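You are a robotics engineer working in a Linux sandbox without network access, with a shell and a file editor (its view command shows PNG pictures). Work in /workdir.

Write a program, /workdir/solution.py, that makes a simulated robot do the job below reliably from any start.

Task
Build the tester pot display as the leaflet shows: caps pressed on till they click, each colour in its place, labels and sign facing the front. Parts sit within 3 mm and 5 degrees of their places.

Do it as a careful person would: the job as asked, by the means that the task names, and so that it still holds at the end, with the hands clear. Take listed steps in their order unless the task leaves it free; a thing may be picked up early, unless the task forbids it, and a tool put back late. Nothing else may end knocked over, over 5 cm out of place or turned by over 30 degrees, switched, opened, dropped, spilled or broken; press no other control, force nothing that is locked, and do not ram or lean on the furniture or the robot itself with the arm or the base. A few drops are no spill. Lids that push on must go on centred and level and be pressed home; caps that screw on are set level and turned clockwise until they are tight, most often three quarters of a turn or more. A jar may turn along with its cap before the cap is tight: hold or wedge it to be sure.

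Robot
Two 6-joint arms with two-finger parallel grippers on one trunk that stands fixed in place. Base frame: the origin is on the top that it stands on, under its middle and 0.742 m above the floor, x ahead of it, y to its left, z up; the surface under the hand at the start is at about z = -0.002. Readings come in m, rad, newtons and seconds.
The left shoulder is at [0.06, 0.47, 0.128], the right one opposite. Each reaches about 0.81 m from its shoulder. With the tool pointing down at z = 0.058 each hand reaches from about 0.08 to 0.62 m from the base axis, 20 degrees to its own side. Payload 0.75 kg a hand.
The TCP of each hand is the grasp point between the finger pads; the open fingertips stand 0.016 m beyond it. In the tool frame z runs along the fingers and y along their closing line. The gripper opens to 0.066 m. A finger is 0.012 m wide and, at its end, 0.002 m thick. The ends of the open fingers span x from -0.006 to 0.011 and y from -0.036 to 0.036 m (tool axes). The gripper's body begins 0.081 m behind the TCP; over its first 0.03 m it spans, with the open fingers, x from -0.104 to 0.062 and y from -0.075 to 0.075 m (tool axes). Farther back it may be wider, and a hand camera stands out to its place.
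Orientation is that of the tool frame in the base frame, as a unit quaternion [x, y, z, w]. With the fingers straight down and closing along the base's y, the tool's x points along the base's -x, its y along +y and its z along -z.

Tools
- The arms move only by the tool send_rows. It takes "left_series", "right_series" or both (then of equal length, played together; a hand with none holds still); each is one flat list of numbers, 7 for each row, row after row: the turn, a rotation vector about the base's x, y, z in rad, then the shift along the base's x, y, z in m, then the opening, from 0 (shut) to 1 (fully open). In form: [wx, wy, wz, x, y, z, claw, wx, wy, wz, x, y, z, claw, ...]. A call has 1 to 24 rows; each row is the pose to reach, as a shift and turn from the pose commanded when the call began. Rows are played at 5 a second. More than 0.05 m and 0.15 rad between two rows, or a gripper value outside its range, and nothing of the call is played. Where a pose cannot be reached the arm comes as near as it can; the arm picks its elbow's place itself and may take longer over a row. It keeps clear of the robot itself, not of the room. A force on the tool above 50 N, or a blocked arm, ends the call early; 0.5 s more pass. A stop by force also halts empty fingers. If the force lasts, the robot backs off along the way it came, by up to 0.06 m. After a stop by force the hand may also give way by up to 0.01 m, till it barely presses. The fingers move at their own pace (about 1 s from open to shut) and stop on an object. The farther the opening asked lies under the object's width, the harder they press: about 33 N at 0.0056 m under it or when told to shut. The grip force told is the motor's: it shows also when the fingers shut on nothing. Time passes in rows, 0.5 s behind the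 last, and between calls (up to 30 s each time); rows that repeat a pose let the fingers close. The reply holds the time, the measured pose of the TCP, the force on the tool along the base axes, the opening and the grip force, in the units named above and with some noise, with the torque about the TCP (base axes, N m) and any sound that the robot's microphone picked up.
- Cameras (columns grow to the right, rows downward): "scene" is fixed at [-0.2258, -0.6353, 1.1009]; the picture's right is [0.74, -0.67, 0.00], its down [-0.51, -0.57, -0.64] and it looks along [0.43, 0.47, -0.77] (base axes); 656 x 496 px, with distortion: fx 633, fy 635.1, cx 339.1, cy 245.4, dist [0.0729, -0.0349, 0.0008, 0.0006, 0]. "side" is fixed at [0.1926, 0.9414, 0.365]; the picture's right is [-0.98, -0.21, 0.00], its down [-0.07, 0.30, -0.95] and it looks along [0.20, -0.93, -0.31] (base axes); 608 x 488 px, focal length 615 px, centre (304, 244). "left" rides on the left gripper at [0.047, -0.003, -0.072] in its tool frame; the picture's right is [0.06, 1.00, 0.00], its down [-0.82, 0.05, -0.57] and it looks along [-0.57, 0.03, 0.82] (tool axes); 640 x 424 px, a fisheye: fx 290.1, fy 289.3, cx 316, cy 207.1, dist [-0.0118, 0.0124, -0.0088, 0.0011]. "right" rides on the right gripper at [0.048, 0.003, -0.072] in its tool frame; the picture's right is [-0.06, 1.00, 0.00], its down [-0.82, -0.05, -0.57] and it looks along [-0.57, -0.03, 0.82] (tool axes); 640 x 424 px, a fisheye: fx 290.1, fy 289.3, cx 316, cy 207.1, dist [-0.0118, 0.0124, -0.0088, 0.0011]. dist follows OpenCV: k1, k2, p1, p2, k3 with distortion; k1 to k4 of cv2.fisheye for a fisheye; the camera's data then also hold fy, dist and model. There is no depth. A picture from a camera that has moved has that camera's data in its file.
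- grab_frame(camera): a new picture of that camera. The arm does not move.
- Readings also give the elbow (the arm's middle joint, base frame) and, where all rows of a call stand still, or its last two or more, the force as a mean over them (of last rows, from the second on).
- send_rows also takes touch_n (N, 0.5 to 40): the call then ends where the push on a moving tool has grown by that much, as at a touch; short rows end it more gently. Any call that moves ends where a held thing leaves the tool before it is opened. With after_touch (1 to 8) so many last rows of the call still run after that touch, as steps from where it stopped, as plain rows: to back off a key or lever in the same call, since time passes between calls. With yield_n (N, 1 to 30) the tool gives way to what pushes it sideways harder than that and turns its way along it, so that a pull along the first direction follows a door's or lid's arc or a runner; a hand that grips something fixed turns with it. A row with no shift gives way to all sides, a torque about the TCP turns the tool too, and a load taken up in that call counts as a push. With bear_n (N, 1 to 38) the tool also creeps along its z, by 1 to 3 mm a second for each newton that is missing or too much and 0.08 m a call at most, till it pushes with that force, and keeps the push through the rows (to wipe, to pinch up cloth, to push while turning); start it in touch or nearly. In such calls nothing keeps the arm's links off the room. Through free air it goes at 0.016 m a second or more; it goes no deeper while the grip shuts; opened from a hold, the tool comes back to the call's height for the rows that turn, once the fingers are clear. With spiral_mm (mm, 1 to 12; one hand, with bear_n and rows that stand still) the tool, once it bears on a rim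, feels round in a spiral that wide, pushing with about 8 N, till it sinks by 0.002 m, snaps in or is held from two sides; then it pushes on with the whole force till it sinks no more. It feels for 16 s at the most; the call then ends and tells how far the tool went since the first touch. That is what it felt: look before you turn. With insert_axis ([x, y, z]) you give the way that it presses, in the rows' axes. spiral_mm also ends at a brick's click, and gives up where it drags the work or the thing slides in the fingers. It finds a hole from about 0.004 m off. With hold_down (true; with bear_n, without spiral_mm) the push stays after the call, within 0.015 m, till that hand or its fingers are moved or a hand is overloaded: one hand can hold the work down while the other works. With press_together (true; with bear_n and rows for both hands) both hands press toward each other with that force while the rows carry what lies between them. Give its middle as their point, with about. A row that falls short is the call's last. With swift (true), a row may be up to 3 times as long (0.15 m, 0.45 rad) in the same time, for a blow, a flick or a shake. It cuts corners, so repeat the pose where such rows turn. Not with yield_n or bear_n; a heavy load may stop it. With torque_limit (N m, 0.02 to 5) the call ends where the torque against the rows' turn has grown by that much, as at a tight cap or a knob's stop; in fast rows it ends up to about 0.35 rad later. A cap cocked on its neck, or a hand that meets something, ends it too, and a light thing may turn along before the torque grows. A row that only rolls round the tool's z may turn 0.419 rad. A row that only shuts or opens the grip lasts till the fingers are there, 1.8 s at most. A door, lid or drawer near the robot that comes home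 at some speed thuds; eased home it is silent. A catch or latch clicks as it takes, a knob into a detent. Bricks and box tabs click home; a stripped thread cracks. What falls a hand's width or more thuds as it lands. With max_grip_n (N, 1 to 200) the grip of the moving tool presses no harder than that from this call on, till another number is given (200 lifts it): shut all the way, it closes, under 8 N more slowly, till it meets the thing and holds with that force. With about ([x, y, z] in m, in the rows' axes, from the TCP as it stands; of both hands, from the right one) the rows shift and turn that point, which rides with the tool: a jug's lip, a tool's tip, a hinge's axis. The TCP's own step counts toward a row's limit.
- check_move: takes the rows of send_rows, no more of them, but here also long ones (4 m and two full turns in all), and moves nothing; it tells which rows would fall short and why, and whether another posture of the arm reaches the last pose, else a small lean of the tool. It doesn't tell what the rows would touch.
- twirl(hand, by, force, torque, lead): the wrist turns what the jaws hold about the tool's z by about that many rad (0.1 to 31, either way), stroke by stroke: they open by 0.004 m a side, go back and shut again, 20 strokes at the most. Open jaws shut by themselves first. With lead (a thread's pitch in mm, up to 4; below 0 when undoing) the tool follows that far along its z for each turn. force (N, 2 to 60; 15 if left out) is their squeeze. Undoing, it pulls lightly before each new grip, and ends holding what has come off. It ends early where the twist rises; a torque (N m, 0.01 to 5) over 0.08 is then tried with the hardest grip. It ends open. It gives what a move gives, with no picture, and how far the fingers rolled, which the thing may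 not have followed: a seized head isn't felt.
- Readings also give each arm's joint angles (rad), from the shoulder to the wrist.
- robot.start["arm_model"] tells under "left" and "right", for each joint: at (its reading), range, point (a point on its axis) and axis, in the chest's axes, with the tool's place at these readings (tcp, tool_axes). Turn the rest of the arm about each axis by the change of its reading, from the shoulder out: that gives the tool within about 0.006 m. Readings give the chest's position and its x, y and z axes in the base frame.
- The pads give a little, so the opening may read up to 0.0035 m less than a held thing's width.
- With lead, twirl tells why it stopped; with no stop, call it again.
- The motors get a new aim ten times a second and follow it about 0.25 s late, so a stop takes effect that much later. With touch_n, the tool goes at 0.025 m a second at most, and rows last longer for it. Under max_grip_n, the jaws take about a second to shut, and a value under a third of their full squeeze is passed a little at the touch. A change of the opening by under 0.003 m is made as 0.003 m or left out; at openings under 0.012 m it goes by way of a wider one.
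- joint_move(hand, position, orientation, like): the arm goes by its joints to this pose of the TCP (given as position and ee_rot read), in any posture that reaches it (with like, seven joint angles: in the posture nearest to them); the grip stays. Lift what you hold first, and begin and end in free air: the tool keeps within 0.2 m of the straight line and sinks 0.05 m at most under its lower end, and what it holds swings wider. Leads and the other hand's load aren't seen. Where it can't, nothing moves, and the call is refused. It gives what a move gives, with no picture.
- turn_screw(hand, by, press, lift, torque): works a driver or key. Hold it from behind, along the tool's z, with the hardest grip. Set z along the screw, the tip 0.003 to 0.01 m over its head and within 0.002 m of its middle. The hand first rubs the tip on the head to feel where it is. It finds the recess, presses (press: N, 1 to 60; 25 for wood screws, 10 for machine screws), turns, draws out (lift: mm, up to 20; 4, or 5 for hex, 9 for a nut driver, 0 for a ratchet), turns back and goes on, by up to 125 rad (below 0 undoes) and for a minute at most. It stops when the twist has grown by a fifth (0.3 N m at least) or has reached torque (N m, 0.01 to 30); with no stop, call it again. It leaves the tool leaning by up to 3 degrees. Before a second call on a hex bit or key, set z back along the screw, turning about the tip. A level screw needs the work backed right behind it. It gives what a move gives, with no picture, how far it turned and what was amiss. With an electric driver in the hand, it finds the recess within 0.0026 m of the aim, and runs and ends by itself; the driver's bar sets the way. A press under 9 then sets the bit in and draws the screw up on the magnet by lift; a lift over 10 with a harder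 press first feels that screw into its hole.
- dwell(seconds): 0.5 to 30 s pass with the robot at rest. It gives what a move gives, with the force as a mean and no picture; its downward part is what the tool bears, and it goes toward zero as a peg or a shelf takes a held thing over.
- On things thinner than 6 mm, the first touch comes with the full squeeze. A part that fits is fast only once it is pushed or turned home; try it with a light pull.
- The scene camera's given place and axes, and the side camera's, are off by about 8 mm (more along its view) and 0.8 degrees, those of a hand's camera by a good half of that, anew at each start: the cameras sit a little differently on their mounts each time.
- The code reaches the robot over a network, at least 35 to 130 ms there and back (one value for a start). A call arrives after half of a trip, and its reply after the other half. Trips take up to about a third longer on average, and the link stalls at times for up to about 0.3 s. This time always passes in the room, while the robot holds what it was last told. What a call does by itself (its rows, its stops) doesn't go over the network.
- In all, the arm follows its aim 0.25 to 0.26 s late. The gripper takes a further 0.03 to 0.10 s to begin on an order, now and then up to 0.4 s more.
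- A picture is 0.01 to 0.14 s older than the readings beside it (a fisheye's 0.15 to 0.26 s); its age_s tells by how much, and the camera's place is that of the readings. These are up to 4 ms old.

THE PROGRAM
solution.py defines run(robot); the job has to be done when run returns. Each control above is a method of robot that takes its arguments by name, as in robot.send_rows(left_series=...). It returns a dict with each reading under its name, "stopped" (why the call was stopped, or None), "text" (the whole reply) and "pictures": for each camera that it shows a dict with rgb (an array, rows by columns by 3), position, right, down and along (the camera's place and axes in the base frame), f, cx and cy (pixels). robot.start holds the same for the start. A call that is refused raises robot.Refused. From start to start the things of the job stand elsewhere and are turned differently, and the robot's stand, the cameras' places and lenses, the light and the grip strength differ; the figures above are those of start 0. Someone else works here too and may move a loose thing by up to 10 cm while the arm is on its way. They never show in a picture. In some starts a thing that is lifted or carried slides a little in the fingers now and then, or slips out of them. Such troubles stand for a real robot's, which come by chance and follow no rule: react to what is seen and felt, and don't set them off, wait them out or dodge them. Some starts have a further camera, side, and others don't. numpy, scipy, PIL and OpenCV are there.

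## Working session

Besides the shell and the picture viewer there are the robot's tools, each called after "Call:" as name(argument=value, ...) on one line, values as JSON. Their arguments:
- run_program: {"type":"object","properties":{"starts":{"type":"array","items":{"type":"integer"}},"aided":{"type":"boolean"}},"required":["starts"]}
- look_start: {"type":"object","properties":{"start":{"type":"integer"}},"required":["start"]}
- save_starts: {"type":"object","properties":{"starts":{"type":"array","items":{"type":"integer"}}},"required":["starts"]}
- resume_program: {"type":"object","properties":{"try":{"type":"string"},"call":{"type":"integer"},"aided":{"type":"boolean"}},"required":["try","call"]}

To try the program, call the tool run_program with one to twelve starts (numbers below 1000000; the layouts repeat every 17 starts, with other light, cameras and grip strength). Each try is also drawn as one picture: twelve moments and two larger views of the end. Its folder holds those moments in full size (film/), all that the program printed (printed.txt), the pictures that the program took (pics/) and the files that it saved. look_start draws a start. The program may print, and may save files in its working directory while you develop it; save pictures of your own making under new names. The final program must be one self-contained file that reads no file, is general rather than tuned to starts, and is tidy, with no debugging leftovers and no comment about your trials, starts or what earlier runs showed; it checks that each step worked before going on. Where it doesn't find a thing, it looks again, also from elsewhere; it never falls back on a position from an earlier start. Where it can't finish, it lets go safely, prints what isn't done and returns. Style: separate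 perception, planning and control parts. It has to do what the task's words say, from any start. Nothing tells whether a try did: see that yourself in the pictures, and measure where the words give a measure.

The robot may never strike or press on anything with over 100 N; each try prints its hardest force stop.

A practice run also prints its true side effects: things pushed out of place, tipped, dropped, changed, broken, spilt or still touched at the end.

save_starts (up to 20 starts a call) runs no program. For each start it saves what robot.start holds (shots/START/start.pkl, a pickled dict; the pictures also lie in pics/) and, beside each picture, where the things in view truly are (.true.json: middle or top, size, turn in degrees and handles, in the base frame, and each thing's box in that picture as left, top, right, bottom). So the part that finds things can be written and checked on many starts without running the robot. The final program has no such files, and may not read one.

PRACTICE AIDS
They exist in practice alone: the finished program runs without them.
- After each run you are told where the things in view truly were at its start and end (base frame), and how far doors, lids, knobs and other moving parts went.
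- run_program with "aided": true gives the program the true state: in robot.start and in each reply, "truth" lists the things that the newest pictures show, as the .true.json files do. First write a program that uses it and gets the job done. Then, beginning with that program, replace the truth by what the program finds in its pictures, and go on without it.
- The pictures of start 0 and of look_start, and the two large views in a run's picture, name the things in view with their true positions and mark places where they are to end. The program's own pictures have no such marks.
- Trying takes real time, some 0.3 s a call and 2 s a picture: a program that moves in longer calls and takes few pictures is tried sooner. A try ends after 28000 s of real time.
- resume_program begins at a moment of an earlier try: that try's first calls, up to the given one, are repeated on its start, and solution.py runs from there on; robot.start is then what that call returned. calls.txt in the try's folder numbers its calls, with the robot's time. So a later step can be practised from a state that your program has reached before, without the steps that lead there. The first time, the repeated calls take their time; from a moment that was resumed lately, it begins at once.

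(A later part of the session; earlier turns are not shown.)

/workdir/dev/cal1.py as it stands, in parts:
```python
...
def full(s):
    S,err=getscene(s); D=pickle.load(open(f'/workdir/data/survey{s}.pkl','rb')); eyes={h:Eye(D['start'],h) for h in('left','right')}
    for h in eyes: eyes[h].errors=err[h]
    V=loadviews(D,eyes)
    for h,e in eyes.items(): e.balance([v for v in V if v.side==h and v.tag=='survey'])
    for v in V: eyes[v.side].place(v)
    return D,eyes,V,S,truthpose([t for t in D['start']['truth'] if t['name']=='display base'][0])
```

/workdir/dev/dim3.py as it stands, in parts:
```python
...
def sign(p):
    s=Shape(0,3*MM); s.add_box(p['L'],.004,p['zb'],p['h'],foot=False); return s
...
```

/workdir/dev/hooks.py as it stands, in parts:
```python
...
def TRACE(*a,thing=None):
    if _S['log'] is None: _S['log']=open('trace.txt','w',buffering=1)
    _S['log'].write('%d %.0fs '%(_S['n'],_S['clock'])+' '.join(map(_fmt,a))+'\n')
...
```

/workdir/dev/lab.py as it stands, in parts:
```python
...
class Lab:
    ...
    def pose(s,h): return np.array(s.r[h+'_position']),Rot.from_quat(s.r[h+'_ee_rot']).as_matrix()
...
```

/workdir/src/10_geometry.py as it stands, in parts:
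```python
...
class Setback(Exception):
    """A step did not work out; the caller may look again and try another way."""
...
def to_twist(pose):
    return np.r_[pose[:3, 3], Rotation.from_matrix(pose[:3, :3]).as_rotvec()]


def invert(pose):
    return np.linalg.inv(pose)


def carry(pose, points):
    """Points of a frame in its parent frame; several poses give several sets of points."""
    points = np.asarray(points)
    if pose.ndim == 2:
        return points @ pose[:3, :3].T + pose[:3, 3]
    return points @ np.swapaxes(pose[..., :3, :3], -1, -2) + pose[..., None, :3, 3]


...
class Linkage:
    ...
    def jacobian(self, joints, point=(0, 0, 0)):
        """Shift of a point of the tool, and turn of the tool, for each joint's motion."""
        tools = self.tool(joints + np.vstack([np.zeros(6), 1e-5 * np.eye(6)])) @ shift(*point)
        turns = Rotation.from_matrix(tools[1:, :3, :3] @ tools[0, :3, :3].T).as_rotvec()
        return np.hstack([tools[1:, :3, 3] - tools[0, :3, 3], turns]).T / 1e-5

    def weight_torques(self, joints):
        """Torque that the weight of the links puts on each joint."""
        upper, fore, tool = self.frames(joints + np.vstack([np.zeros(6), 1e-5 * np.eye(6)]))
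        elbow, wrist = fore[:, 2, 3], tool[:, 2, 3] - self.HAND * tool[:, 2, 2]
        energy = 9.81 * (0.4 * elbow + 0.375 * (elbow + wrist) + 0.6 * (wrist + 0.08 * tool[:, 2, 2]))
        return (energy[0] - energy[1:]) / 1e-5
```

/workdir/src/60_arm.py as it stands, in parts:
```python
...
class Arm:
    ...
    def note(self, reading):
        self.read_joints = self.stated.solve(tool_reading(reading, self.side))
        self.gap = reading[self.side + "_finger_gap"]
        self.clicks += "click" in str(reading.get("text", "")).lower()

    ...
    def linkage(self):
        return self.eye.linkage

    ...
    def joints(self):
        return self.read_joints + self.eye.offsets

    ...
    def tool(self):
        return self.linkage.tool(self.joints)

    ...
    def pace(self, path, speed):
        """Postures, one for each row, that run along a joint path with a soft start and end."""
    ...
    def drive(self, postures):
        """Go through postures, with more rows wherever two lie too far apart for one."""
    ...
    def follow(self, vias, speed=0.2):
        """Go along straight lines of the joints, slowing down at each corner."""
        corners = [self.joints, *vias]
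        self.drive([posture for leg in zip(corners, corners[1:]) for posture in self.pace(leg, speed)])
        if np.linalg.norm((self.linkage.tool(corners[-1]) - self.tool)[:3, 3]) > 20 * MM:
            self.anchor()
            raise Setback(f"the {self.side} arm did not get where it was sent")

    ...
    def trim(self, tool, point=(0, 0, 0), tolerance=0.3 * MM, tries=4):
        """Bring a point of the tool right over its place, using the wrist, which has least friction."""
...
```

```bash
cd /workdir && cat src/60_arm.py src/70_worker.py src/80_job.py
```

```text
# ======================================================================================
# Control: one arm
# ======================================================================================

class Arm:
    """Moves one arm along joint paths, making up for its calibration errors and joint friction."""

    ROWS_PER_CALL = 24

    def __init__(self, robot, side):
        self.robot, self.side = robot, side
        self.eye = Eye(robot.start, side)
        self.stated = self.eye.stated_linkage
        self.home = self.stated.solve(hand_pose(0.24, 0.5 * self.stated.sign, 0.25, 0.15 * self.stated.sign))
        self.held = self.hold = self.aim = self.read_joints = self.gap = None
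        self.parked, self.opening, self.clicks = False, 1.0, 0
        self.note(robot.start)

    # ---- what the arm reports

    def note(self, reading):
        self.read_joints = self.stated.solve(tool_reading(reading, self.side))
        self.gap = reading[self.side + "_finger_gap"]
        self.clicks += "click" in str(reading.get("text", "")).lower()

    @property
    def linkage(self):
        return self.eye.linkage

    @property
    def joints(self):
        return self.read_joints + self.eye.offsets

    @property
    def tool(self):
        return self.linkage.tool(self.joints)

    def look(self, screens):
        view = self.eye.view(self.robot.grab_frame(camera=self.side)["pictures"][self.side], self.gap, screens)
        self.read_joints = view.read_joints
        return view

    # ---- commands

    def anchor(self):
        """Give an absolute aim, so that later rows, which are relative, start from a known one."""
        self.aim = self.read_joints - self.slack(self.joints)[0]
        tool, (waist, shoulder, elbow, roll, pitch, spin) = self.stated.tool(self.aim), self.aim
        try:
            self.note(self.robot.joint_move(hand=self.side, position=tool[:3, 3].tolist(),
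                                            orientation=Rotation.from_matrix(tool[:3, :3]).as_quat().tolist(),
                                            like=[waist, shoulder, 0.0, elbow, roll, pitch, spin]))
        except self.robot.Refused as refusal:
            TRACE("anchor refused", refusal)  #dev
            pass

    def play(self, aims, **options):
        """Send joint aims as rows."""
        for first in range(0, len(aims), self.ROWS_PER_CALL):
            chunk = np.array(aims[first:first + self.ROWS_PER_CALL])
            origin, tools = self.stated.tool(self.aim), self.stated.tool(chunk)
            turns = Rotation.from_matrix(tools[:, :3, :3] @ origin[:3, :3].T).as_rotvec()
            rows = np.c_[turns, tools[:, :3, 3] - origin[:3, 3], np.full(len(chunk), self.opening)]
            reading = self.robot.send_rows(**{self.side + "_series": rows.ravel().tolist()}, **options)
            self.aim = chunk[-1]
            self.note(reading)
            if reading["stopped"]:
                self.anchor()
                raise Setback(f"the {self.side} arm was stopped: {reading['stopped']}")

    def slack(self, joints):
        """Middle and half width of the band round its aim in which friction lets each joint rest."""
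        load = self.linkage.weight_torques(joints)
        middle = np.array([0, 4 + 3.6 * load[1], 1.7 * load[2], 17 * load[3], 1 + 5 * load[4], 0])
        half = np.array([3, 10.5 + 1.7 * abs(load[1]), 2.4 * abs(load[2]), 2, 3.5, 3])
        return middle / 1000, half / 1000

    def lead(self, postures, share=0.95):
        """Aims that take the joints through these postures against their friction."""
        aims, aim, last = [], self.aim, self.joints
        for posture in postures:
            middle, half = self.slack(posture)
            move = posture - last
            moving = np.abs(move) > 6e-4
            wanted = posture - self.eye.offsets - middle + share * half * np.sign(move)
            ahead = np.where(move > 0, np.maximum(wanted, aim + move / 2), np.minimum(wanted, aim + move / 2))
            aim, last = np.where(moving, ahead, aim), np.where(moving, posture, last)
            aims.append(aim)
        return aims

    def pace(self, path, speed):
        """Postures, one for each row, that run along a joint path with a soft start and end."""
        fine = np.vstack([np.linspace(a, b, 8, endpoint=False) for a, b in zip(path, path[1:])] + [path[-1]])
        tools = self.linkage.tool(fine)
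        shifts = np.linalg.norm(np.diff(tools[:, :3, 3], axis=0), axis=1)
        turns = Rotation.from_matrix(tools[1:, :3, :3] @ np.swapaxes(tools[:-1, :3, :3], 1, 2)).magnitude()
        swings = np.abs(np.diff(fine, axis=0)).max(1)
        time = np.r_[0, np.cumsum(np.max([shifts * 5 / speed, turns / 0.125, swings / 0.2], 0) + 1e-9)]
        count = int(np.ceil(time[-1]))
        steps = np.ones(1) if count < 2 else np.r_[0.4, np.ones(count - 1), 0.45, 0.15]
        moments = np.cumsum(steps) / steps.sum() * time[-1]
        return np.stack([np.interp(moments, time, angles) for angles in fine.T], 1)

    def drive(self, postures):
        """Go through postures, with more rows wherever two lie too far apart for one."""
        rows = [self.aim]
        for aim in self.lead(postures):
            step = to_twist(invert(self.stated.tool(rows[-1])) @ self.stated.tool(aim))
            count = int(max(np.linalg.norm(step[:3]) / 0.048, np.linalg.norm(step[3:]) / 0.145)) + 1
            rows.extend(np.linspace(rows[-1], aim, count + 1)[1:])
        self.parked = False
        self.play(rows[1:] + rows[-1:])

    def follow(self, vias, speed=0.2):
        """Go along straight lines of the joints, slowing down at each corner."""
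        corners = [self.joints, *vias]
        self.drive([posture for leg in zip(corners, corners[1:]) for posture in self.pace(leg, speed)])
        if np.linalg.norm((self.linkage.tool(corners[-1]) - self.tool)[:3, 3]) > 20 * MM:
            self.anchor()
            raise Setback(f"the {self.side} arm did not get where it was sent")

    def line_to(self, tool, speed=0.06):
        self.drive(self.pace([self.joints, *self.linkage.solve(blend(self.tool, tool, 6))], speed))

    def trim(self, tool, point=(0, 0, 0), tolerance=0.3 * MM, tries=4):
        """Bring a point of the tool right over its place, using the wrist, which has least friction."""
        for _ in range(tries):
            now = self.tool
            miss = carry(tool, point) - carry(now, point)
            twist = Rotation.from_matrix(tool[:3, :3] @ now[:3, :3].T).as_rotvec()
            TRACE("  trim", miss / MM, twist / DEG)  #dev
            if np.linalg.norm(miss[:2]) > 3 * MM or np.linalg.norm(twist) > 1.5 * DEG:
                self.line_to(tool)
            elif np.linalg.norm(miss[:2]) > tolerance or abs(twist[2]) > tolerance / 0.07:
                weights = np.array([1, 1, 0.02, 0.01, 0.01, 0.1])
                jacobian = self.linkage.jacobian(self.joints, point)[:, 3:] * weights[:, None]
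                step = np.linalg.lstsq(jacobian, np.r_[miss, twist] * weights, rcond=None)[0]
                self.play(2 * self.lead([self.joints + np.r_[0, 0, 0, np.clip(step, -0.03, 0.03)]], share=0.8))
            else:
                break

    def set_gap(self, gap):
        self.opening = float(np.clip(gap / FULL_GAP, 0, 1))
        self.play([self.aim] * 3)


# ======================================================================================
# Control: looking, picking and placing
# ======================================================================================

class Worker:
    """The skills of the two arms. One arm works at a time, while the other waits at its home posture."""

    def __init__(self, robot):
        self.arms = {side: Arm(robot, side) for side in ("left", "right")}
        self.scene = Scene()
        self.planner = Planner(self.scene, self.arms)

    def other(self, arm):
        return self.arms["right" if arm.side == "left" else "left"]

    def look(self, arm):
        other = self.other(arm)
        return arm.look(arm_solids(other.linkage, other.joints))

    # ---- moving

    def travel(self, arm, joints, gap=None):
        if not self.other(arm).held:
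            self.park(self.other(arm))
        self.go(arm, joints, gap)

    def go(self, arm, joints, gap=None):
        load = carry(invert(arm.hold), arm.held.kind.skin) if arm.held else None
        vias = self.planner.path(arm.side, joints, max(arm.gap, gap or 0), load)
        arm.opening = arm.opening if gap is None else gap / FULL_GAP
        TRACE("  go", arm.side, len(vias), joints)  #dev
        arm.follow(vias)

    def park(self, arm):
        if not arm.parked:
            self.go(arm, arm.home)
            arm.parked = True

    def inspect(self, points, distance, normals=None, count=1, without=()):
        """Pictures of some points, from different directions."""
        views = []
        for _ in range(count):
            side, joints = self.planner.viewpoint(points, distance, normals, views, without=without)
            self.travel(self.arms[side], joints, FULL_GAP)
            views.append(self.look(self.arms[side]))
        return views

    # ---- picking

    def track(self, thing, view, span):
        fit, score = self.scene.resight(thing, [view], span)
        TRACE("  track", thing.name, "score %.2f" % score, DBG[-1], "moved", to_twist(invert(thing.pose) @ fit.pose) / UNITS, thing=(thing, fit.pose))  #dev
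        if score < 0.2:
            raise Setback(f"the {thing.name} is not where it was")
        thing.pose = fit.pose

    def pick(self, arm, thing, hold):
        grips = GRIPS[thing.kind]
        self.travel(arm, arm.linkage.solve(thing.pose @ hold @ shift(z=-Planner.BACK_OFF)), grips.open_gap)
        self.track(thing, self.look(arm), 12 * MM)
        arm.line_to(thing.pose @ hold)
        self.track(thing, self.look(arm), 4 * MM)
        arm.trim(thing.pose @ hold, PADS, tolerance=0.8 * MM)
        arm.set_gap(0)
        TRACE("  gap", arm.gap / MM, "hold off", to_twist(invert(hold) @ invert(thing.pose) @ arm.tool) / UNITS)  #dev
        if not -4.5 * MM < arm.gap - grips.width < 2 * MM:
            raise Setback(f"the fingers did not close on the {thing.name}")
        arm.held, arm.hold, thing.held, thing.seat = thing, invert(thing.pose) @ arm.tool, True, None
        arm.hold = arm.hold @ shift(y=(invert(arm.hold) @ [*(thing.kind.middle[:2]), hold[2, 3], 1])[1])
        arm.line_to(shift(z=Planner.RISE) @ arm.tool)

    def check_hold(self, arm, view):
        thing = arm.held
        loose = sight_held(thing, arm.hold, view, freedom(5, 0.3, 5, 0.5, 6, 1), search=True)  #dev
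        fit = sight_held(thing, arm.hold, view, freedom(1.5, 0.3, 1, 0.5, 2, 0.7))
        TRACE("  held", "%.2f %.2f %.0f" % (fit.support, loose.support, fit.amount), to_twist(invert(view.tool) @ fit.pose @ arm.hold) / UNITS, to_twist(invert(view.tool) @ loose.pose @ arm.hold) / UNITS, fit.spread() / MM, thing=(thing, fit.pose))  #dev
        thing.pose, arm.hold = fit.pose, invert(fit.pose) @ view.tool

    # ---- placing

    def aim_at(self, arm, step):
        """Where the seat is, as the camera that rides with the held part sees it."""
        view = self.look(arm)
        self.check_hold(arm, view)
        fit = self.scene.sight_display([view], step.seat[:3, 3], arm.held.solids)
        TRACE("  display", "%.2f %.0f" % (fit.support, fit.amount), to_twist(invert(self.scene.base.pose @ step.seat) @ fit.pose @ step.seat) / UNITS, fit.spread(step.seat[:3, 3]) / MM)  #dev
        if fit.support < 0.4:
            raise Setback("the base is not where it was")
        self.scene.move_display(fit.pose)
        return fit.pose @ step.seat

    def insert(self, arm, step):
        thing = arm.held
        seat = self.scene.base.pose @ step.seat
        way_round = invert(seat) @ self.planner.placing(arm.side, thing, arm.hold, seat)
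        self.travel(arm, arm.linkage.solve(seat @ way_round @ shift(z=step.depth + 25 * MM) @ arm.hold))
        for height in (8 * MM, 3 * MM):
            seat = self.aim_at(arm, step) @ way_round
            tool = seat @ shift(z=step.depth + height) @ arm.hold
            arm.line_to(tool, 0.04)
        arm.trim(tool, invert(arm.hold)[:3, 3])
        self.aim_at(arm, step)  #dev
        self.lower(arm, seat, step.depth)
        self.release(arm)
        thing.seat = step.seat @ way_round
        thing.pose = self.scene.base.pose @ thing.seat

    def lower(self, arm, seat, depth):
        def height():
            return (invert(seat) @ arm.tool @ invert(arm.hold))[2, 3]

        wanted = depth
        for _ in range(8):
            wanted -= 5 * MM
            arm.line_to(shift(z=wanted - height()) @ arm.tool, 0.03)
            TRACE("  lower", "%.1f" % (wanted / MM), to_twist(invert(seat) @ arm.tool @ invert(arm.hold)) / UNITS, arm.clicks)  #dev
            if height() - wanted > 3 * MM:
                break
        if arm.held.kind is CAP:
            cap = arm.held
            tool = arm.tool
            self.release(arm)
            arm.set_gap(0)
            tip = np.array([3.5, 0, 16.4]) * MM
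            top = carry(seat, [0, 0, CAP_HEIGHT + 3 * MM])
            tool = make_pose(tool[:3, :3], top) @ shift(*-tip)
            arm.line_to(shift(z=4 * MM) @ tool)
            arm.trim(shift(z=4 * MM) @ tool, tip)
            for force in (5, 10, 15, 20, 25, 30, 38):
                r = arm.robot.send_rows(**{arm.side + "_series": [0, 0, 0, 0, 0, 0, 0] * 10}, bear_n=force, insert_axis=[0, 0, -1], hold_down=True)
                arm.note(r)
                TRACE("  press", force, carry(invert(seat) @ arm.tool, tip) / MM, r[arm.side + "_contact_force"], r["stopped"], arm.clicks, arm.gap / MM)
                TRACE([l for l in r["text"].split("\n") if not l.startswith(("left_", "right", "chest", "clock"))])
                view = self.look(arm)
                fit = self.scene.sight_display([view], seat[:3, 3] * 0, cap.solids)
                TRACE("   true", carry(invert(fit.pose @ invert(self.scene.base.pose) @ seat) @ view.tool, tip) / MM)
            arm.robot.send_rows(**{arm.side + "_series": [0, 0, 0, 0, 0, 0.01, 0, 0, 0, 0, 0, 0, 0.025, 0, 0, 0, 0, 0, 0, 0.04, 0]})
            arm.note(arm.robot.dwell(seconds=0.5))
            arm.anchor()
            self.inspect(seat[None, :3, 3], 0.09, np.array([-self.scene.base.pose[:3, 0]]), count=2, without=[t for t in self.scene.things if t.kind is CAP])
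            raise Setback("end")

    def release(self, arm):
        thing = arm.held
        thing.pose = arm.tool @ invert(arm.hold)
        arm.line_to(shift(z=1.5 * MM) @ arm.tool)
        arm.set_gap(GRIPS[thing.kind].release_gap)
        arm.held, thing.held = None, False
        arm.line_to(arm.tool @ shift(z=-Planner.BACK_OFF))
        self.look(arm)  #dev


# ======================================================================================
# Control: the job
# ======================================================================================

class Job(Worker):
    STATIONS = ((0.25, 0.36, (1.2, -0.2, -1.6, -2.8)), (0.42, 0.30, (-2.8, -1.5, 0, 1.5)),
                (0.30, 0.08, (1.3, 0, -1.4, -2.8)))
    BASE_VIEWS = ((0, 0, 0.01), (1.3, 0.3, 0.09), (-1.3, 0.3, 0.09), (0, 0.55, 0.16), (2.5, 0, 0.04), (-2.5, 0, 0.04))

    def __init__(self, robot):
        super().__init__(robot)
        self.steps, self.done = leaflet_steps(), {}

    # ---- the first look round, from above everything

    def tour(self, arm, tools):
        views = []
        for joints in arm.linkage.solve(np.array(tools)):
            if arm.linkage.allows(joints):
                arm.follow([joints])
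                views.append(self.look(arm))
        return views

    def leave(self, arm):
        arm.follow([arm.home])
        arm.parked = True

    def round_the_base(self, arm, centre):
        outward = np.arctan2(*(centre - arm.linkage.shoulder[:2])[::-1])
        for yaw, tilt, distance in self.BASE_VIEWS:
            tools = np.array([shift(*centre) @ turn(2, outward) @ shift(-back) @ turn(2, yaw)
                              @ hand_pose(0.04 - distance, 0, 0.18, 0, tilt) for back in (0.05, 0.08, 0.11, 0.14)])
            yield tools[arm.linkage.allows(arm.linkage.solve(tools)).argmax()]

    def survey(self):
        for arm in self.arms.values():
            arm.anchor()
            self.leave(arm)
        views = []
        for arm in self.arms.values():
            sign = arm.stated.sign
            seen = self.tour(arm, [hand_pose(x, sign * y, 0.22, sign * yaw, 0.25)
                                   for x, y, yaws in self.STATIONS for yaw in yaws])
            self.leave(arm)
            arm.eye.balance(seen)
            arm.eye.sight_fingers(seen[:5], search=True)
            views += [arm.eye.place(view) for view in seen]
        base = glimpse_base(views)
        if base is None:
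            raise Setback("the base was not found")
        for arm in self.arms.values():
            tools = list(self.round_the_base(arm, base[:2, 3]))
            views += self.tour(arm, tools[:-2])
            arm.set_gap(20 * MM)
            views += self.tour(arm, tools[-2:])
            arm.opening = 1.0
            self.leave(arm)
        self.scene.set_base(calibrate_on_base({side: arm.eye for side, arm in self.arms.items()}, views, base))
        self.scene.take_stock(views)
        self.scene.map_table(views)
        TRACE("stock", [kind.name for kind in self.scene.missing()], [pot.name for pot in self.scene.of(POT) if not pot.faced])  #dev

    # ---- the leaflet's steps

    def part_for(self, step):
        goal = (self.scene.base.pose @ step.seat)[:3, 3]
        loose = [thing for thing in self.scene.things if thing.name == step.name and thing.seat is None]
        if not loose:
            raise Setback(f"the {step.name} was not found")
        return min(loose, key=lambda thing: np.linalg.norm(thing.middle - goal))

    def carry_out(self, step):
        thing = self.part_for(step)
        plan = self.planner.transfer(thing, self.scene.base.pose @ step.seat)
        TRACE("STEP", step.name, plan.side, "%.1f" % plan.cost, plan.stage is not None, "tilt %.0f" % ((np.pi - lean(plan.hold)) / DEG))  #dev
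        arm = self.arms[plan.side]
        self.pick(arm, thing, plan.hold)
        self.insert(arm, step)
        self.done[step] = thing

    def build(self):
        if self.scene.base is None:  #dev
            self.survey()
        for step in self.steps:
            SNAPSHOT(self)  #dev
            if step not in self.done:
                self.carry_out(step)
        for arm in self.arms.values():
            self.park(arm)


def run(robot):
    job = Job(robot)
    job = RESTORE(job)  #dev
    try:
        job.build()
    except Setback as setback:
        print(setback)
```

View /workdir/start0/pics/000_scene.png

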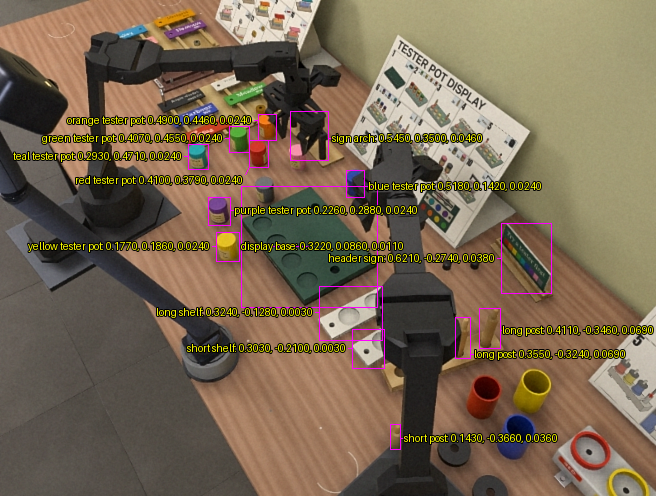

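```bash
cd /workdir && ls runs/014_start1 runs/014_start1/snap | head -40; cat dev/rep.py; sed -n 1,60p runs/014_start1/trace.txt; du -sh runs data shots
```

```text
runs/014_start1:
calls.txt
film.png
printed.txt
rows.pkl
snap
solution.py
trace.txt
truth.pkl

runs/014_start1/snap:
look0091.pkl
look0093.pkl
look0099.pkl
look0101.pkl
look0107.pkl
look0113.pkl
look0116.pkl
look0118.pkl
look0125.pkl
look0127.pkl
look0133.pkl
look0139.pkl
look0141.pkl
look0143.pkl
look0148.pkl
look0150.pkl
look0156.pkl
look0162.pkl
look0164.pkl
look0166.pkl
look0172.pkl
look0174.pkl
look0180.pkl
look0186.pkl
look0189.pkl
look0191.pkl
look0197.pkl
look0199.pkl
look0205.pkl
"""load look snapshots of a run"""
from pt import *
import json,glob,os
RESUME=None
exec(open('/workdir/dev/hooks.py').read()); TRACE=lambda *a,**k:None
np.set_printoptions(linewidth=200,suppress=True,precision=2,floatmode='maxprec')
_L={}
def allpics(run): return sorted([f for f in glob.glob(f'/workdir/runs/{run}/pics/*.json') if 'true' not in f and ('left' in f or 'right' in f)],key=lambda f:int(os.path.basename(f).split('_')[0]))
def readpic(f):
    P=json.load(open(f)); P['rgb']=cv2.imread(f[:-4]+'png')[...,::-1].copy(); return f.split('_')[-1][:-5],P
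def pic(run,n):
    L=looks(run); return readpic(allpics(run)[L.index(n)-len(L)])
def lenses(run):
    if run not in _L: _L[run]={s:Lens(readpic(([f for f in allpics(run) if s in f] or [f'/workdir/start0/pics/000_{s}.json'])[0])[1]) for s in('left','right')}
    return _L[run]
def snap(run,n,tag='look'): return _load(f'/workdir/runs/{run}/snap/{tag}{n:04d}.pkl',None,lenses(run))
def getlook(run,n,job=None):
    j=snap(run,n); side,P=pic(run,n); a=j.arms[side]; o=j.other(a)
    return j,a,a.eye.view(P,a.gap,arm_solids(o.linkage,o.joints))
def looks(run): return sorted(int(f[-8:-4]) for f in glob.glob(f'/workdir/runs/{run}/snap/look*.pkl'))
def overlay(j,v,things=None,s=2):
    im=None
    for t in things if things is not None else j.scene.things:
        a=[a for a in j.arms.values() if a.held is t]; pose=(v.tool if a[0].side==v.side else a[0].tool)@invert(a[0].hold) if a else t.pose
        im=draw(v,t.shape,pose,j.scene.solids(t),im,s,(255,0,255) if a else (255,0,0))
    return im if im is not None else cv2.resize((255*(v.rgb/255.)**.7).astype(np.uint8),None,fx=s,fy=s)
if __name__=='__main__':
    run=sys.argv[1]; bare=sys.argv[2]=='b'; ns=list(map(int,sys.argv[3:])); ims=[]; s=2 if len(ns)<=1 else 1
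    for n in ns:
        j,a,v=getlook(run,n); ims.append(overlay(j,v,[] if bare else None,s)[::-1,::-1].copy())
    show(ims,min(2,len(ims)))
89 184s stock [] []
89 184s snapshot cpu 25
89 184s STEP red left 0.2 False tilt 20
89 184s   go left 1 [0.7 0.1 1.9 -0.2 1.4 -0.6]
91 211s   track red score 0.82 (0.92 0.74 0.73) moved [-0.1 0.2 0.3 0.0 0.0 -0.0]
93 213s   track red score 0.79 (0.91 0.69 0.50) moved [0.4 0.3 0.3 0.1 -0.1 0.1]
93 213s   trim [1.6 0.2 -0.7] [0.2 -0.3 0.3]
94 214s   trim [0.3 -0.6 0.8] [-0.2 -0.0 -0.0]
95 216s   gap 40.199999999999996 hold off [0.1 -0.2 1.0 0.0 0.1 -0.0]
96 218s   go left 2 [1.1 0.7 0.9 0.2 1.2 2.5]
99 225s   held 0.87 0.85 29 [0.2 -0.0 0.4 -0.0 -0.7 -0.0] [0.0 0.0 1.1 -0.0 -5.4 -0.0] [1.7 1.4 0.5]
99 225s   display 0.91 220 [-0.4 0.1 -0.6 0.2 -0.2 -0.0] [0.3 0.3 0.4]
101 227s   held 0.87 0.88 29 [-0.0 -0.0 0.1 0.0 -0.6 0.0] [-0.0 0.0 0.2 0.0 -1.4 0.0] [1.8 1.4 0.5]
101 227s   display 0.91 208 [0.3 -0.0 0.2 0.2 -0.1 -0.0] [0.3 0.3 0.4]
102 228s   trim [-0.7 -1.2 1.3] [-0.6 -0.3 0.2]
103 229s   trim [-0.3 -0.3 2.6] [-0.2 -0.3 -0.0]
104 230s   trim [-0.2 -0.9 3.7] [-0.4 -0.3 -0.0]
105 231s   trim [0.5 -1.1 4.5] [-0.2 -0.4 -0.0]
107 232s   held 0.88 0.88 29 [-0.0 0.0 0.0 0.0 -0.1 0.0] [-0.0 0.0 0.1 0.0 -0.6 0.0] [1.8 1.5 0.5]
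107 232s   display 0.90 191 [-0.3 -0.0 -0.2 0.2 -0.1 -0.0] [0.3 0.3 0.4]
108 233s   lower 1.0 [1.1 0.1 -0.2 0.3 -0.1 -0.0] 0
109 234s   lower -4.0 [-1.7 -0.2 -0.7 0.1 0.9 0.1] 0
113 240s snapshot cpu 25
113 240s STEP orange left 0.0 False tilt 0
113 240s   go left 2 [0.2 -0.0 2.0 -0.0 1.1 -2.0]
116 249s   track orange score 0.79 (0.90 0.70 0.73) moved [-0.7 0.5 0.2 0.2 0.4 -0.2]
118 251s   track orange score 0.76 (0.84 0.69 0.52) moved [0.1 0.2 0.0 0.0 0.0 0.0]
118 251s   trim [0.9 -0.2 -0.5] [0.1 -0.2 -0.1]
119 252s   trim [0.7 0.5 0.3] [0.1 -0.0 0.2]
120 253s   trim [0.2 -0.4 0.6] [-0.1 0.3 0.3]
121 254s   gap 40.199999999999996 hold off [-0.0 -0.3 0.7 -0.1 0.1 0.1]
122 256s   go left 2 [1.1 0.7 0.9 -0.0 1.5 2.5]
125 265s   held 0.84 0.84 58 [0.3 0.0 -0.1 0.1 -0.2 0.0] [0.3 0.0 -0.1 0.1 -0.2 0.0] [0.2 0.1 0.3]
125 265s   display 0.89 135 [-0.1 -0.2 0.1 0.1 -0.1 0.1] [0.3 0.3 0.4]
127 267s   held 0.86 0.86 58 [0.1 0.0 -0.1 0.1 -0.0 0.0] [0.1 0.1 -0.1 0.1 -0.0 0.0] [0.2 0.1 0.3]
127 267s   display 0.89 146 [0.1 -0.1 -0.1 0.1 -0.1 0.0] [0.3 0.3 0.4]
128 268s   trim [-0.0 -0.6 -0.1] [0.1 -0.1 -0.1]
129 269s   trim [0.1 -1.0 1.5] [-0.2 -0.2 -0.1]
130 270s   trim [0.7 0.2 3.9] [0.1 -0.3 0.4]
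131 271s   trim [0.5 0.7 3.8] [0.3 -0.2 0.0]
133 272s   held 0.87 0.87 58 [-0.0 -0.0 0.0 -0.0 0.0 -0.0] [-0.0 -0.0 0.0 -0.0 0.0 -0.0] [0.2 0.1 0.3]
133 272s   display 0.90 146 [-0.2 -0.2 0.3 0.2 -0.1 -0.0] [0.3 0.3 0.3]
134 273s   lower 1.0 [0.4 -0.1 0.1 0.4 -0.0 -0.1] 0
135 274s   lower -4.0 [-0.5 -0.7 -0.0 0.1 0.3 -0.0] 0
139 279s snapshot cpu 26
139 279s STEP yellow left 0.0 False tilt 0
139 279s   go left 1 [1.4 -0.1 2.1 -0.0 1.1 1.3]
141 283s   track yellow score 0.77 (0.89 0.67 0.65) moved [0.2 -0.0 -0.1 0.2 0.1 -0.0]
143 285s   track yellow score 0.69 (0.87 0.64 0.43) moved [-0.1 -0.1 0.0 0.2 0.1 -0.1]
143 285s   trim [3.3 0.9 -0.0] [0.3 0.2 0.2]
144 286s   trim [-0.3 -0.3 0.7] [0.1 -0.0 -0.1]
145 288s   gap 40.199999999999996 hold off [-0.7 0.5 0.3 -0.0 0.4 0.0]
146 290s   go left 2 [1.0 0.5 1.3 -0.0 1.3 2.5]
148 294s   held 0.79 0.86 59 [-0.4 0.1 4.3 0.2 0.2 0.0] [-0.4 0.1 4.8 0.2 0.2 0.0] [0.2 0.1 0.3]
148 294s   display 0.90 102 [-0.3 -0.0 0.3 0.1 -0.1 0.2] [0.3 0.3 0.4]
150 296s   held 0.86 0.86 60 [-0.0 0.0 0.4 -0.0 -0.0 0.0] [-0.0 0.0 0.4 -0.0 -0.0 0.0] [0.2 0.1 0.3]
150 296s   display 0.92 105 [0.1 -0.0 0.1 0.2 -0.1 -0.1] [0.3 0.3 0.4]
151 297s   trim [0.3 -0.8 0.3] [-0.2 -0.1 0.2]
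152 298s   trim [0.6 -0.6 1.1] [-0.2 -0.3 0.0]
153 299s   trim [0.6 -0.3 3.0] [-0.1 -0.3 0.0]
124M	runs
587M	data
86M	shots
```

```bash
cd /workdir && cp -r src backup/src_ctx4 && python - <<'EOF'
import re
p='src/60_arm.py'; s=open(p).read()
a=s.index('    # ---- commands'); b=s.index('    def pace(')
s=s[:a]+'''    # ---- commands

    def anchor(self):
        """Give an absolute aim, so that later rows, which are relative, start from a known one."""
        self.drift = np.zeros(6)
        self.aim = self.joints - self.slack(self.joints)[0]
        tool, (waist, shoulder, elbow, roll, pitch, spin) = self.stated.tool(self.aim), self.aim
        try:
            self.note(self.robot.joint_move(hand=self.side, position=tool[:3, 3].tolist(),
                                            orientation=Rotation.from_matrix(tool[:3, :3]).as_quat().tolist(),
                                            like=[waist, shoulder, 0.0, elbow, roll, pitch, spin]))
            self.anchored = True
        except self.robot.Refused:
            self.anchored = False
            TRACE("anchor refused")  #dev

    def send(self, rows, **options):
        rows = np.c_[rows, np.full(len(rows), self.opening)]
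        reading = self.robot.send_rows(**{self.side + "_series": rows.ravel().tolist()}, **options)
        self.note(reading)
        return reading["stopped"]

    def play(self, aims):
        """Send joint aims as rows."""
        for first in range(0, len(aims), self.ROWS_PER_CALL):
            chunk = np.array(aims[first:first + self.ROWS_PER_CALL])
            origin, tools = self.stated.tool(self.aim), self.stated.tool(chunk)
            turns = Rotation.from_matrix(tools[:, :3, :3] @ origin[:3, :3].T).as_rotvec()
            stopped = self.send(np.c_[turns, tools[:, :3, 3] - origin[:3, 3]])
            self.aim = chunk[-1]
            if stopped:
                self.anchor()
                raise Setback(f"the {self.side} arm was stopped: {stopped}")

    def press(self, force, **options):
        """Push straight down with a force, and keep pushing."""
        options = options or {"hold_down": True}
        self.anchored = False
        return self.send(np.zeros((8, 6)), bear_n=force, insert_axis=[0, 0, -1], **options)

    def set_gap(self, gap):
        self.opening = float(np.clip(gap / FULL_GAP, 0, 1))
        self.play([self.aim] * 3)

    # ---- friction

    def slack(self, joints):
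        """Middle and half width of the band round its aim in which friction lets each joint rest."""
        load = self.linkage.weight_torques(joints)
        middle = np.array([0, 4 + 3.6 * load[1], 1.7 * load[2], 17 * load[3], 1 + 5 * load[4], 0])
        half = np.array([2.8, 10 + 1.6 * abs(load[1]), 2.3 * abs(load[2]), 1.9, 3.3, 2.8])
        return middle / 1000 + self.eye.offsets + self.drift, half / 1000

    def lead(self, postures):
        """Aims that take the joints through these postures against their friction, and each joint's last way."""
        aims, aim, last, way = [], self.aim, self.joints, np.zeros(6)
        for posture in postures:
            middle, half = self.slack(posture)
            moving = np.abs(posture - last) > self.LEAST_MOVE
            way = np.where(moving, np.sign(posture - last), way)
            idle = aim if len(postures) > 1 else np.clip(aim, last - middle - 0.3 * half, last - middle + 0.3 * half)
            aim, last = np.where(moving, posture - middle + way * half, idle), np.where(moving, posture, last)
            aims.append(aim)
        return aims, way

    def learn(self, before, wanted, way):
        """Follow the slow drift of the friction bands, from where a move has left the joints."""
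        middle, half = self.slack(self.joints)
        lag, move = self.joints - self.aim - middle, self.joints - before
        stuck = np.where(way != 0, self.joints - wanted, lag - np.clip(lag, -half, half))
        moved = lag + half * np.where(np.abs(move) > 0.02, way, np.sign(move))
        error = np.where(np.abs(move) > 1.5 * self.LEAST_MOVE, moved, stuck)
        self.drift = np.clip(self.drift + 0.7 * error, -0.012, 0.012)

    # ---- moves

'''+s[b:]
a=s.index('    def drive('); b=s.index('    def follow(')
s=s[:a]+'''    def drive(self, postures):
        """Go through postures, with more rows wherever two lie too far apart for one."""
        rows, before, (aims, way) = [self.aim], self.joints, self.lead(postures)
        for aim in aims:
            step = to_twist(invert(self.stated.tool(rows[-1])) @ self.stated.tool(aim))
            count = int(max(np.linalg.norm(step[:3]) / 0.048, np.linalg.norm(step[3:]) / 0.145)) + 1
            rows.extend(np.linspace(rows[-1], aim, count + 1)[1:])
        self.parked = False
        self.play(rows[1:] + rows[-1:] * (len(rows) > 2))
        self.learn(before, postures[-1], way)

'''+s[b:]
a=s.index('    def trim(')
s=s[:a]+'''    def miss(self, tool, point):
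        """The shift of a point of the tool, and the turn, that would bring the tool to a pose."""
        now = self.tool
        return np.r_[carry(tool, point) - carry(now, point),
                     Rotation.from_matrix(tool[:3, :3] @ now[:3, :3].T).as_rotvec()]

    def nudge(self, tool, point):
        """One short move toward a pose close by."""
        step = np.linalg.lstsq(self.linkage.jacobian(self.joints, point), self.miss(tool, point), rcond=0.01)[0]
        self.drive([self.joints + step])

    def settle(self, tool, points, across, upward, tries=6):
        """Nudge until some points of the tool are within these tolerances of their places."""
        for _ in range(tries):
            misses = np.abs(carry(tool, points) - carry(self.tool, points))
            TRACE("  settle", self.miss(tool, points.mean(0)) / UNITS)  #dev
            if np.linalg.norm(misses[:, :2], axis=1).max() < across and misses[:, 2].max() < upward:
                break
            self.nudge(tool, points.mean(0))
'''
s=s.replace('''    ROWS_PER_CALL = 24
''','''    ROWS_PER_CALL, LEAST_MOVE = 24, 0.001
''').replace('''        self.parked, self.opening, self.clicks = False, 1.0, 0
''','''        self.parked = self.anchored = False
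        self.opening, self.clicks, self.drift = 1.0, 0, np.zeros(6)
''')
open(p,'w').write(s)
EOF
grep -n "STEP\|snapshot" runs/014_start1/trace.txt | tail -12; cat runs/014_start1/printed.txt; tail -5 runs/014_start1/calls.txt | cut -c1-200; grep -n "STEP" runs/013_start0/trace.txt; ls runs/013_start0/snap | grep step; python - <<'EOF'
import pickle
t0,L=pickle.load(open('/workdir/runs/014_start0/truth.pkl','rb'))
print(t0[:3] if isinstance(t0,list) else t0); print(len(L)); print(L[50])
EOF
```

```text
66:162 308s snapshot cpu 27
67:162 308s STEP green left 0.0 False tilt 0
87:186 340s snapshot cpu 27
88:186 340s STEP short post right 0.0 False tilt 0
112:213 375s snapshot cpu 28
113:213 375s STEP short post right 0.2 False tilt 20
135:239 410s snapshot cpu 29
136:239 410s STEP long shelf right 0.4 False tilt 0
159:265 444s snapshot cpu 29
160:265 444s STEP cap right 1.1 False tilt 0
184:294 483s snapshot cpu 30
185:294 483s STEP cap right 1.7 False tilt 20
the cap cannot be set down from this hold
cpu 30
300 492.4 s send_rows
301 493.4 s send_rows
302 494.4 s send_rows
303 495.9 s send_rows
304 497.7 s send_rows
3:89 184s STEP red left 0.0 False tilt 0
23:112 238s STEP orange left 0.0 False tilt 0
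44:135 266s STEP yellow left 0.0 False tilt 0
64:157 291s STEP green left 0.0 False tilt 0
87:183 324s STEP short post left 0.6 False tilt 30
108:205 352s STEP short post right 0.1 False tilt 10
133:232 387s STEP long shelf right 0.9 False tilt 20
154:255 420s STEP cap right 3.4 False tilt 55
177:281 456s STEP cap right 1.0 False tilt 0
201:308 492s STEP teal left 0.0 False tilt 0
224:334 528s STEP blue left 0.1 False tilt 10
244:356 555s STEP purple left 0.0 False tilt 0
265:379 585s STEP long post right 1.8 False tilt 42
290:407 624s STEP long post right 0.1 False tilt 10
316:436 662s STEP short shelf right 1.3 False tilt 30
340:463 696s STEP pink left 0.0 False tilt 0
363:489 734s STEP grey left 0.1 False tilt 10
384:512 764s STEP arch left 0.1 False tilt 10
407:537 799s STEP sign right 1.7 False tilt 42
step0089.pkl
step0112.pkl
step0135.pkl
step0157.pkl
step0183.pkl
step0205.pkl
step0232.pkl
step0255.pkl
step0281.pkl
step0308.pkl
step0334.pkl
step0356.pkl
step0379.pkl
step0407.pkl
step0436.pkl
step0463.pkl
step0489.pkl
step0512.pkl
step0537.pkl
[{'name': 'display base', 'centre': [0.322, 0.086, 0.011], 'size': [0.27, 0.186, 0.026], 'yaw': -98.0, 'tilt': 0, 'foot_top_z': [-0.002, 0.024]}, {'name': 'short post', 'centre': [0.143, -0.366, 0.036], 'size': [0.02, 0.02, 0.077], 'yaw': 31.0, 'tilt': 0, 'foot_top_z': [-0.002, 0.075]}, {'name': 'short post', 'centre': [0.473, -0.057, 0.036], 'size': [0.02, 0.02, 0.077], 'yaw': 98.0, 'tilt': 0, 'foot_top_z': [-0.002, 0.075]}]
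79
(141, [{'name': 'display base', 'centre': [0.322, 0.086, 0.011], 'size': [0.27, 0.186, 0.026], 'yaw': -98.0, 'tilt': 0, 'foot_top_z': [-0.002, 0.024]}, {'name': 'short post', 'centre': [0.143, -0.366, 0.036], 'size': [0.02, 0.02, 0.077], 'yaw': 31.0, 'tilt': 0, 'foot_top_z': [-0.002, 0.075]}, {'name': 'short post', 'centre': [0.473, -0.057, 0.036], 'size': [0.02, 0.02, 0.077], 'yaw': 98.0, 'tilt': 0, 'foot_top_z': [-0.002, 0.075]}, {'name': 'long post', 'centre': [0.355, -0.324, 0.069], 'size': [0.02, 0.02, 0.132], 'yaw': -112.0, 'tilt': 0, 'foot_top_z': [0.003, 0.135]}, {'name': 'long post', 'centre': [0.411, -0.346, 0.069], 'size': [0.02, 0.02, 0.132], 'yaw': -112.0, 'tilt': 0, 'foot_top_z': [0.003, 0.135]}, {'name': 'long shelf', 'centre': [0.324, -0.128, 0.003], 'size': [0.242, 0.054, 0.01], 'yaw': 170.0, 'tilt': 0, 'foot_top_z': [-0.002, 0.008]}, {'name': 'short shelf', 'centre': [0.303, -0.21, 0.003], 'size': [0.178, 0.054, 0.01], 'yaw': -8.0, 'tilt': 0, 'foot_top_z': [-0.002, 0.008]}, {'name': 'sign arch', 'centre': [0.545, 0.35, 0.046], 'size': [0.17, 0.019, 0.08], 'yaw': -100.0, 'tilt': 0, 'foot_top_z': [0.006, 0.086]}, {'name': 'header sign', 'centre': [0.621, -0.274, 0.038], 'size': [0.152, 0.004, 0.07], 'yaw': -107.0, 'tilt': 0, 'foot_top_z': [0.003, 0.073]}, {'name': 'red tester pot', 'centre': [0.276, 0.189, 0.044], 'size': [0.041, 0.041, 0.052], 'yaw': -97.0, 'tilt': 0, 'foot_top_z': [0.018, 0.07]}, {'name': 'orange tester pot', 'centre': [0.268, 0.127, 0.044], 'size': [0.041, 0.041, 0.052], 'yaw': -101.0, 'tilt': 0, 'foot_top_z': [0.018, 0.07]}, {'name': 'yellow tester pot', 'centre': [0.256, 0.065, 0.077], 'size': [0.041, 0.041, 0.052], 'yaw': -97.0, 'tilt': 1, 'foot_top_z': [0.051, 0.103]}, {'name': 'green tester pot', 'centre': [0.407, 0.455, 0.024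], 'size': [0.041, 0.041, 0.052], 'yaw': -134.0, 'tilt': 0, 'foot_top_z': [-0.002, 0.05]}, {'name': 'teal tester pot', 'centre': [0.293, 0.471, 0.024], 'size': [0.041, 0.041, 0.052], 'yaw': -67.0, 'tilt': 0, 'foot_top_z': [-0.002, 0.05]}, {'name': 'blue tester pot', 'centre': [0.518, 0.142, 0.024], 'size': [0.041, 0.041, 0.052], 'yaw': -165.0, 'tilt': 0, 'foot_top_z': [-0.002, 0.05]}, {'name': 'purple tester pot', 'centre': [0.226, 0.288, 0.024], 'size': [0.041, 0.041, 0.052], 'yaw': -66.0, 'tilt': 0, 'foot_top_z': [-0.002, 0.05]}])
```

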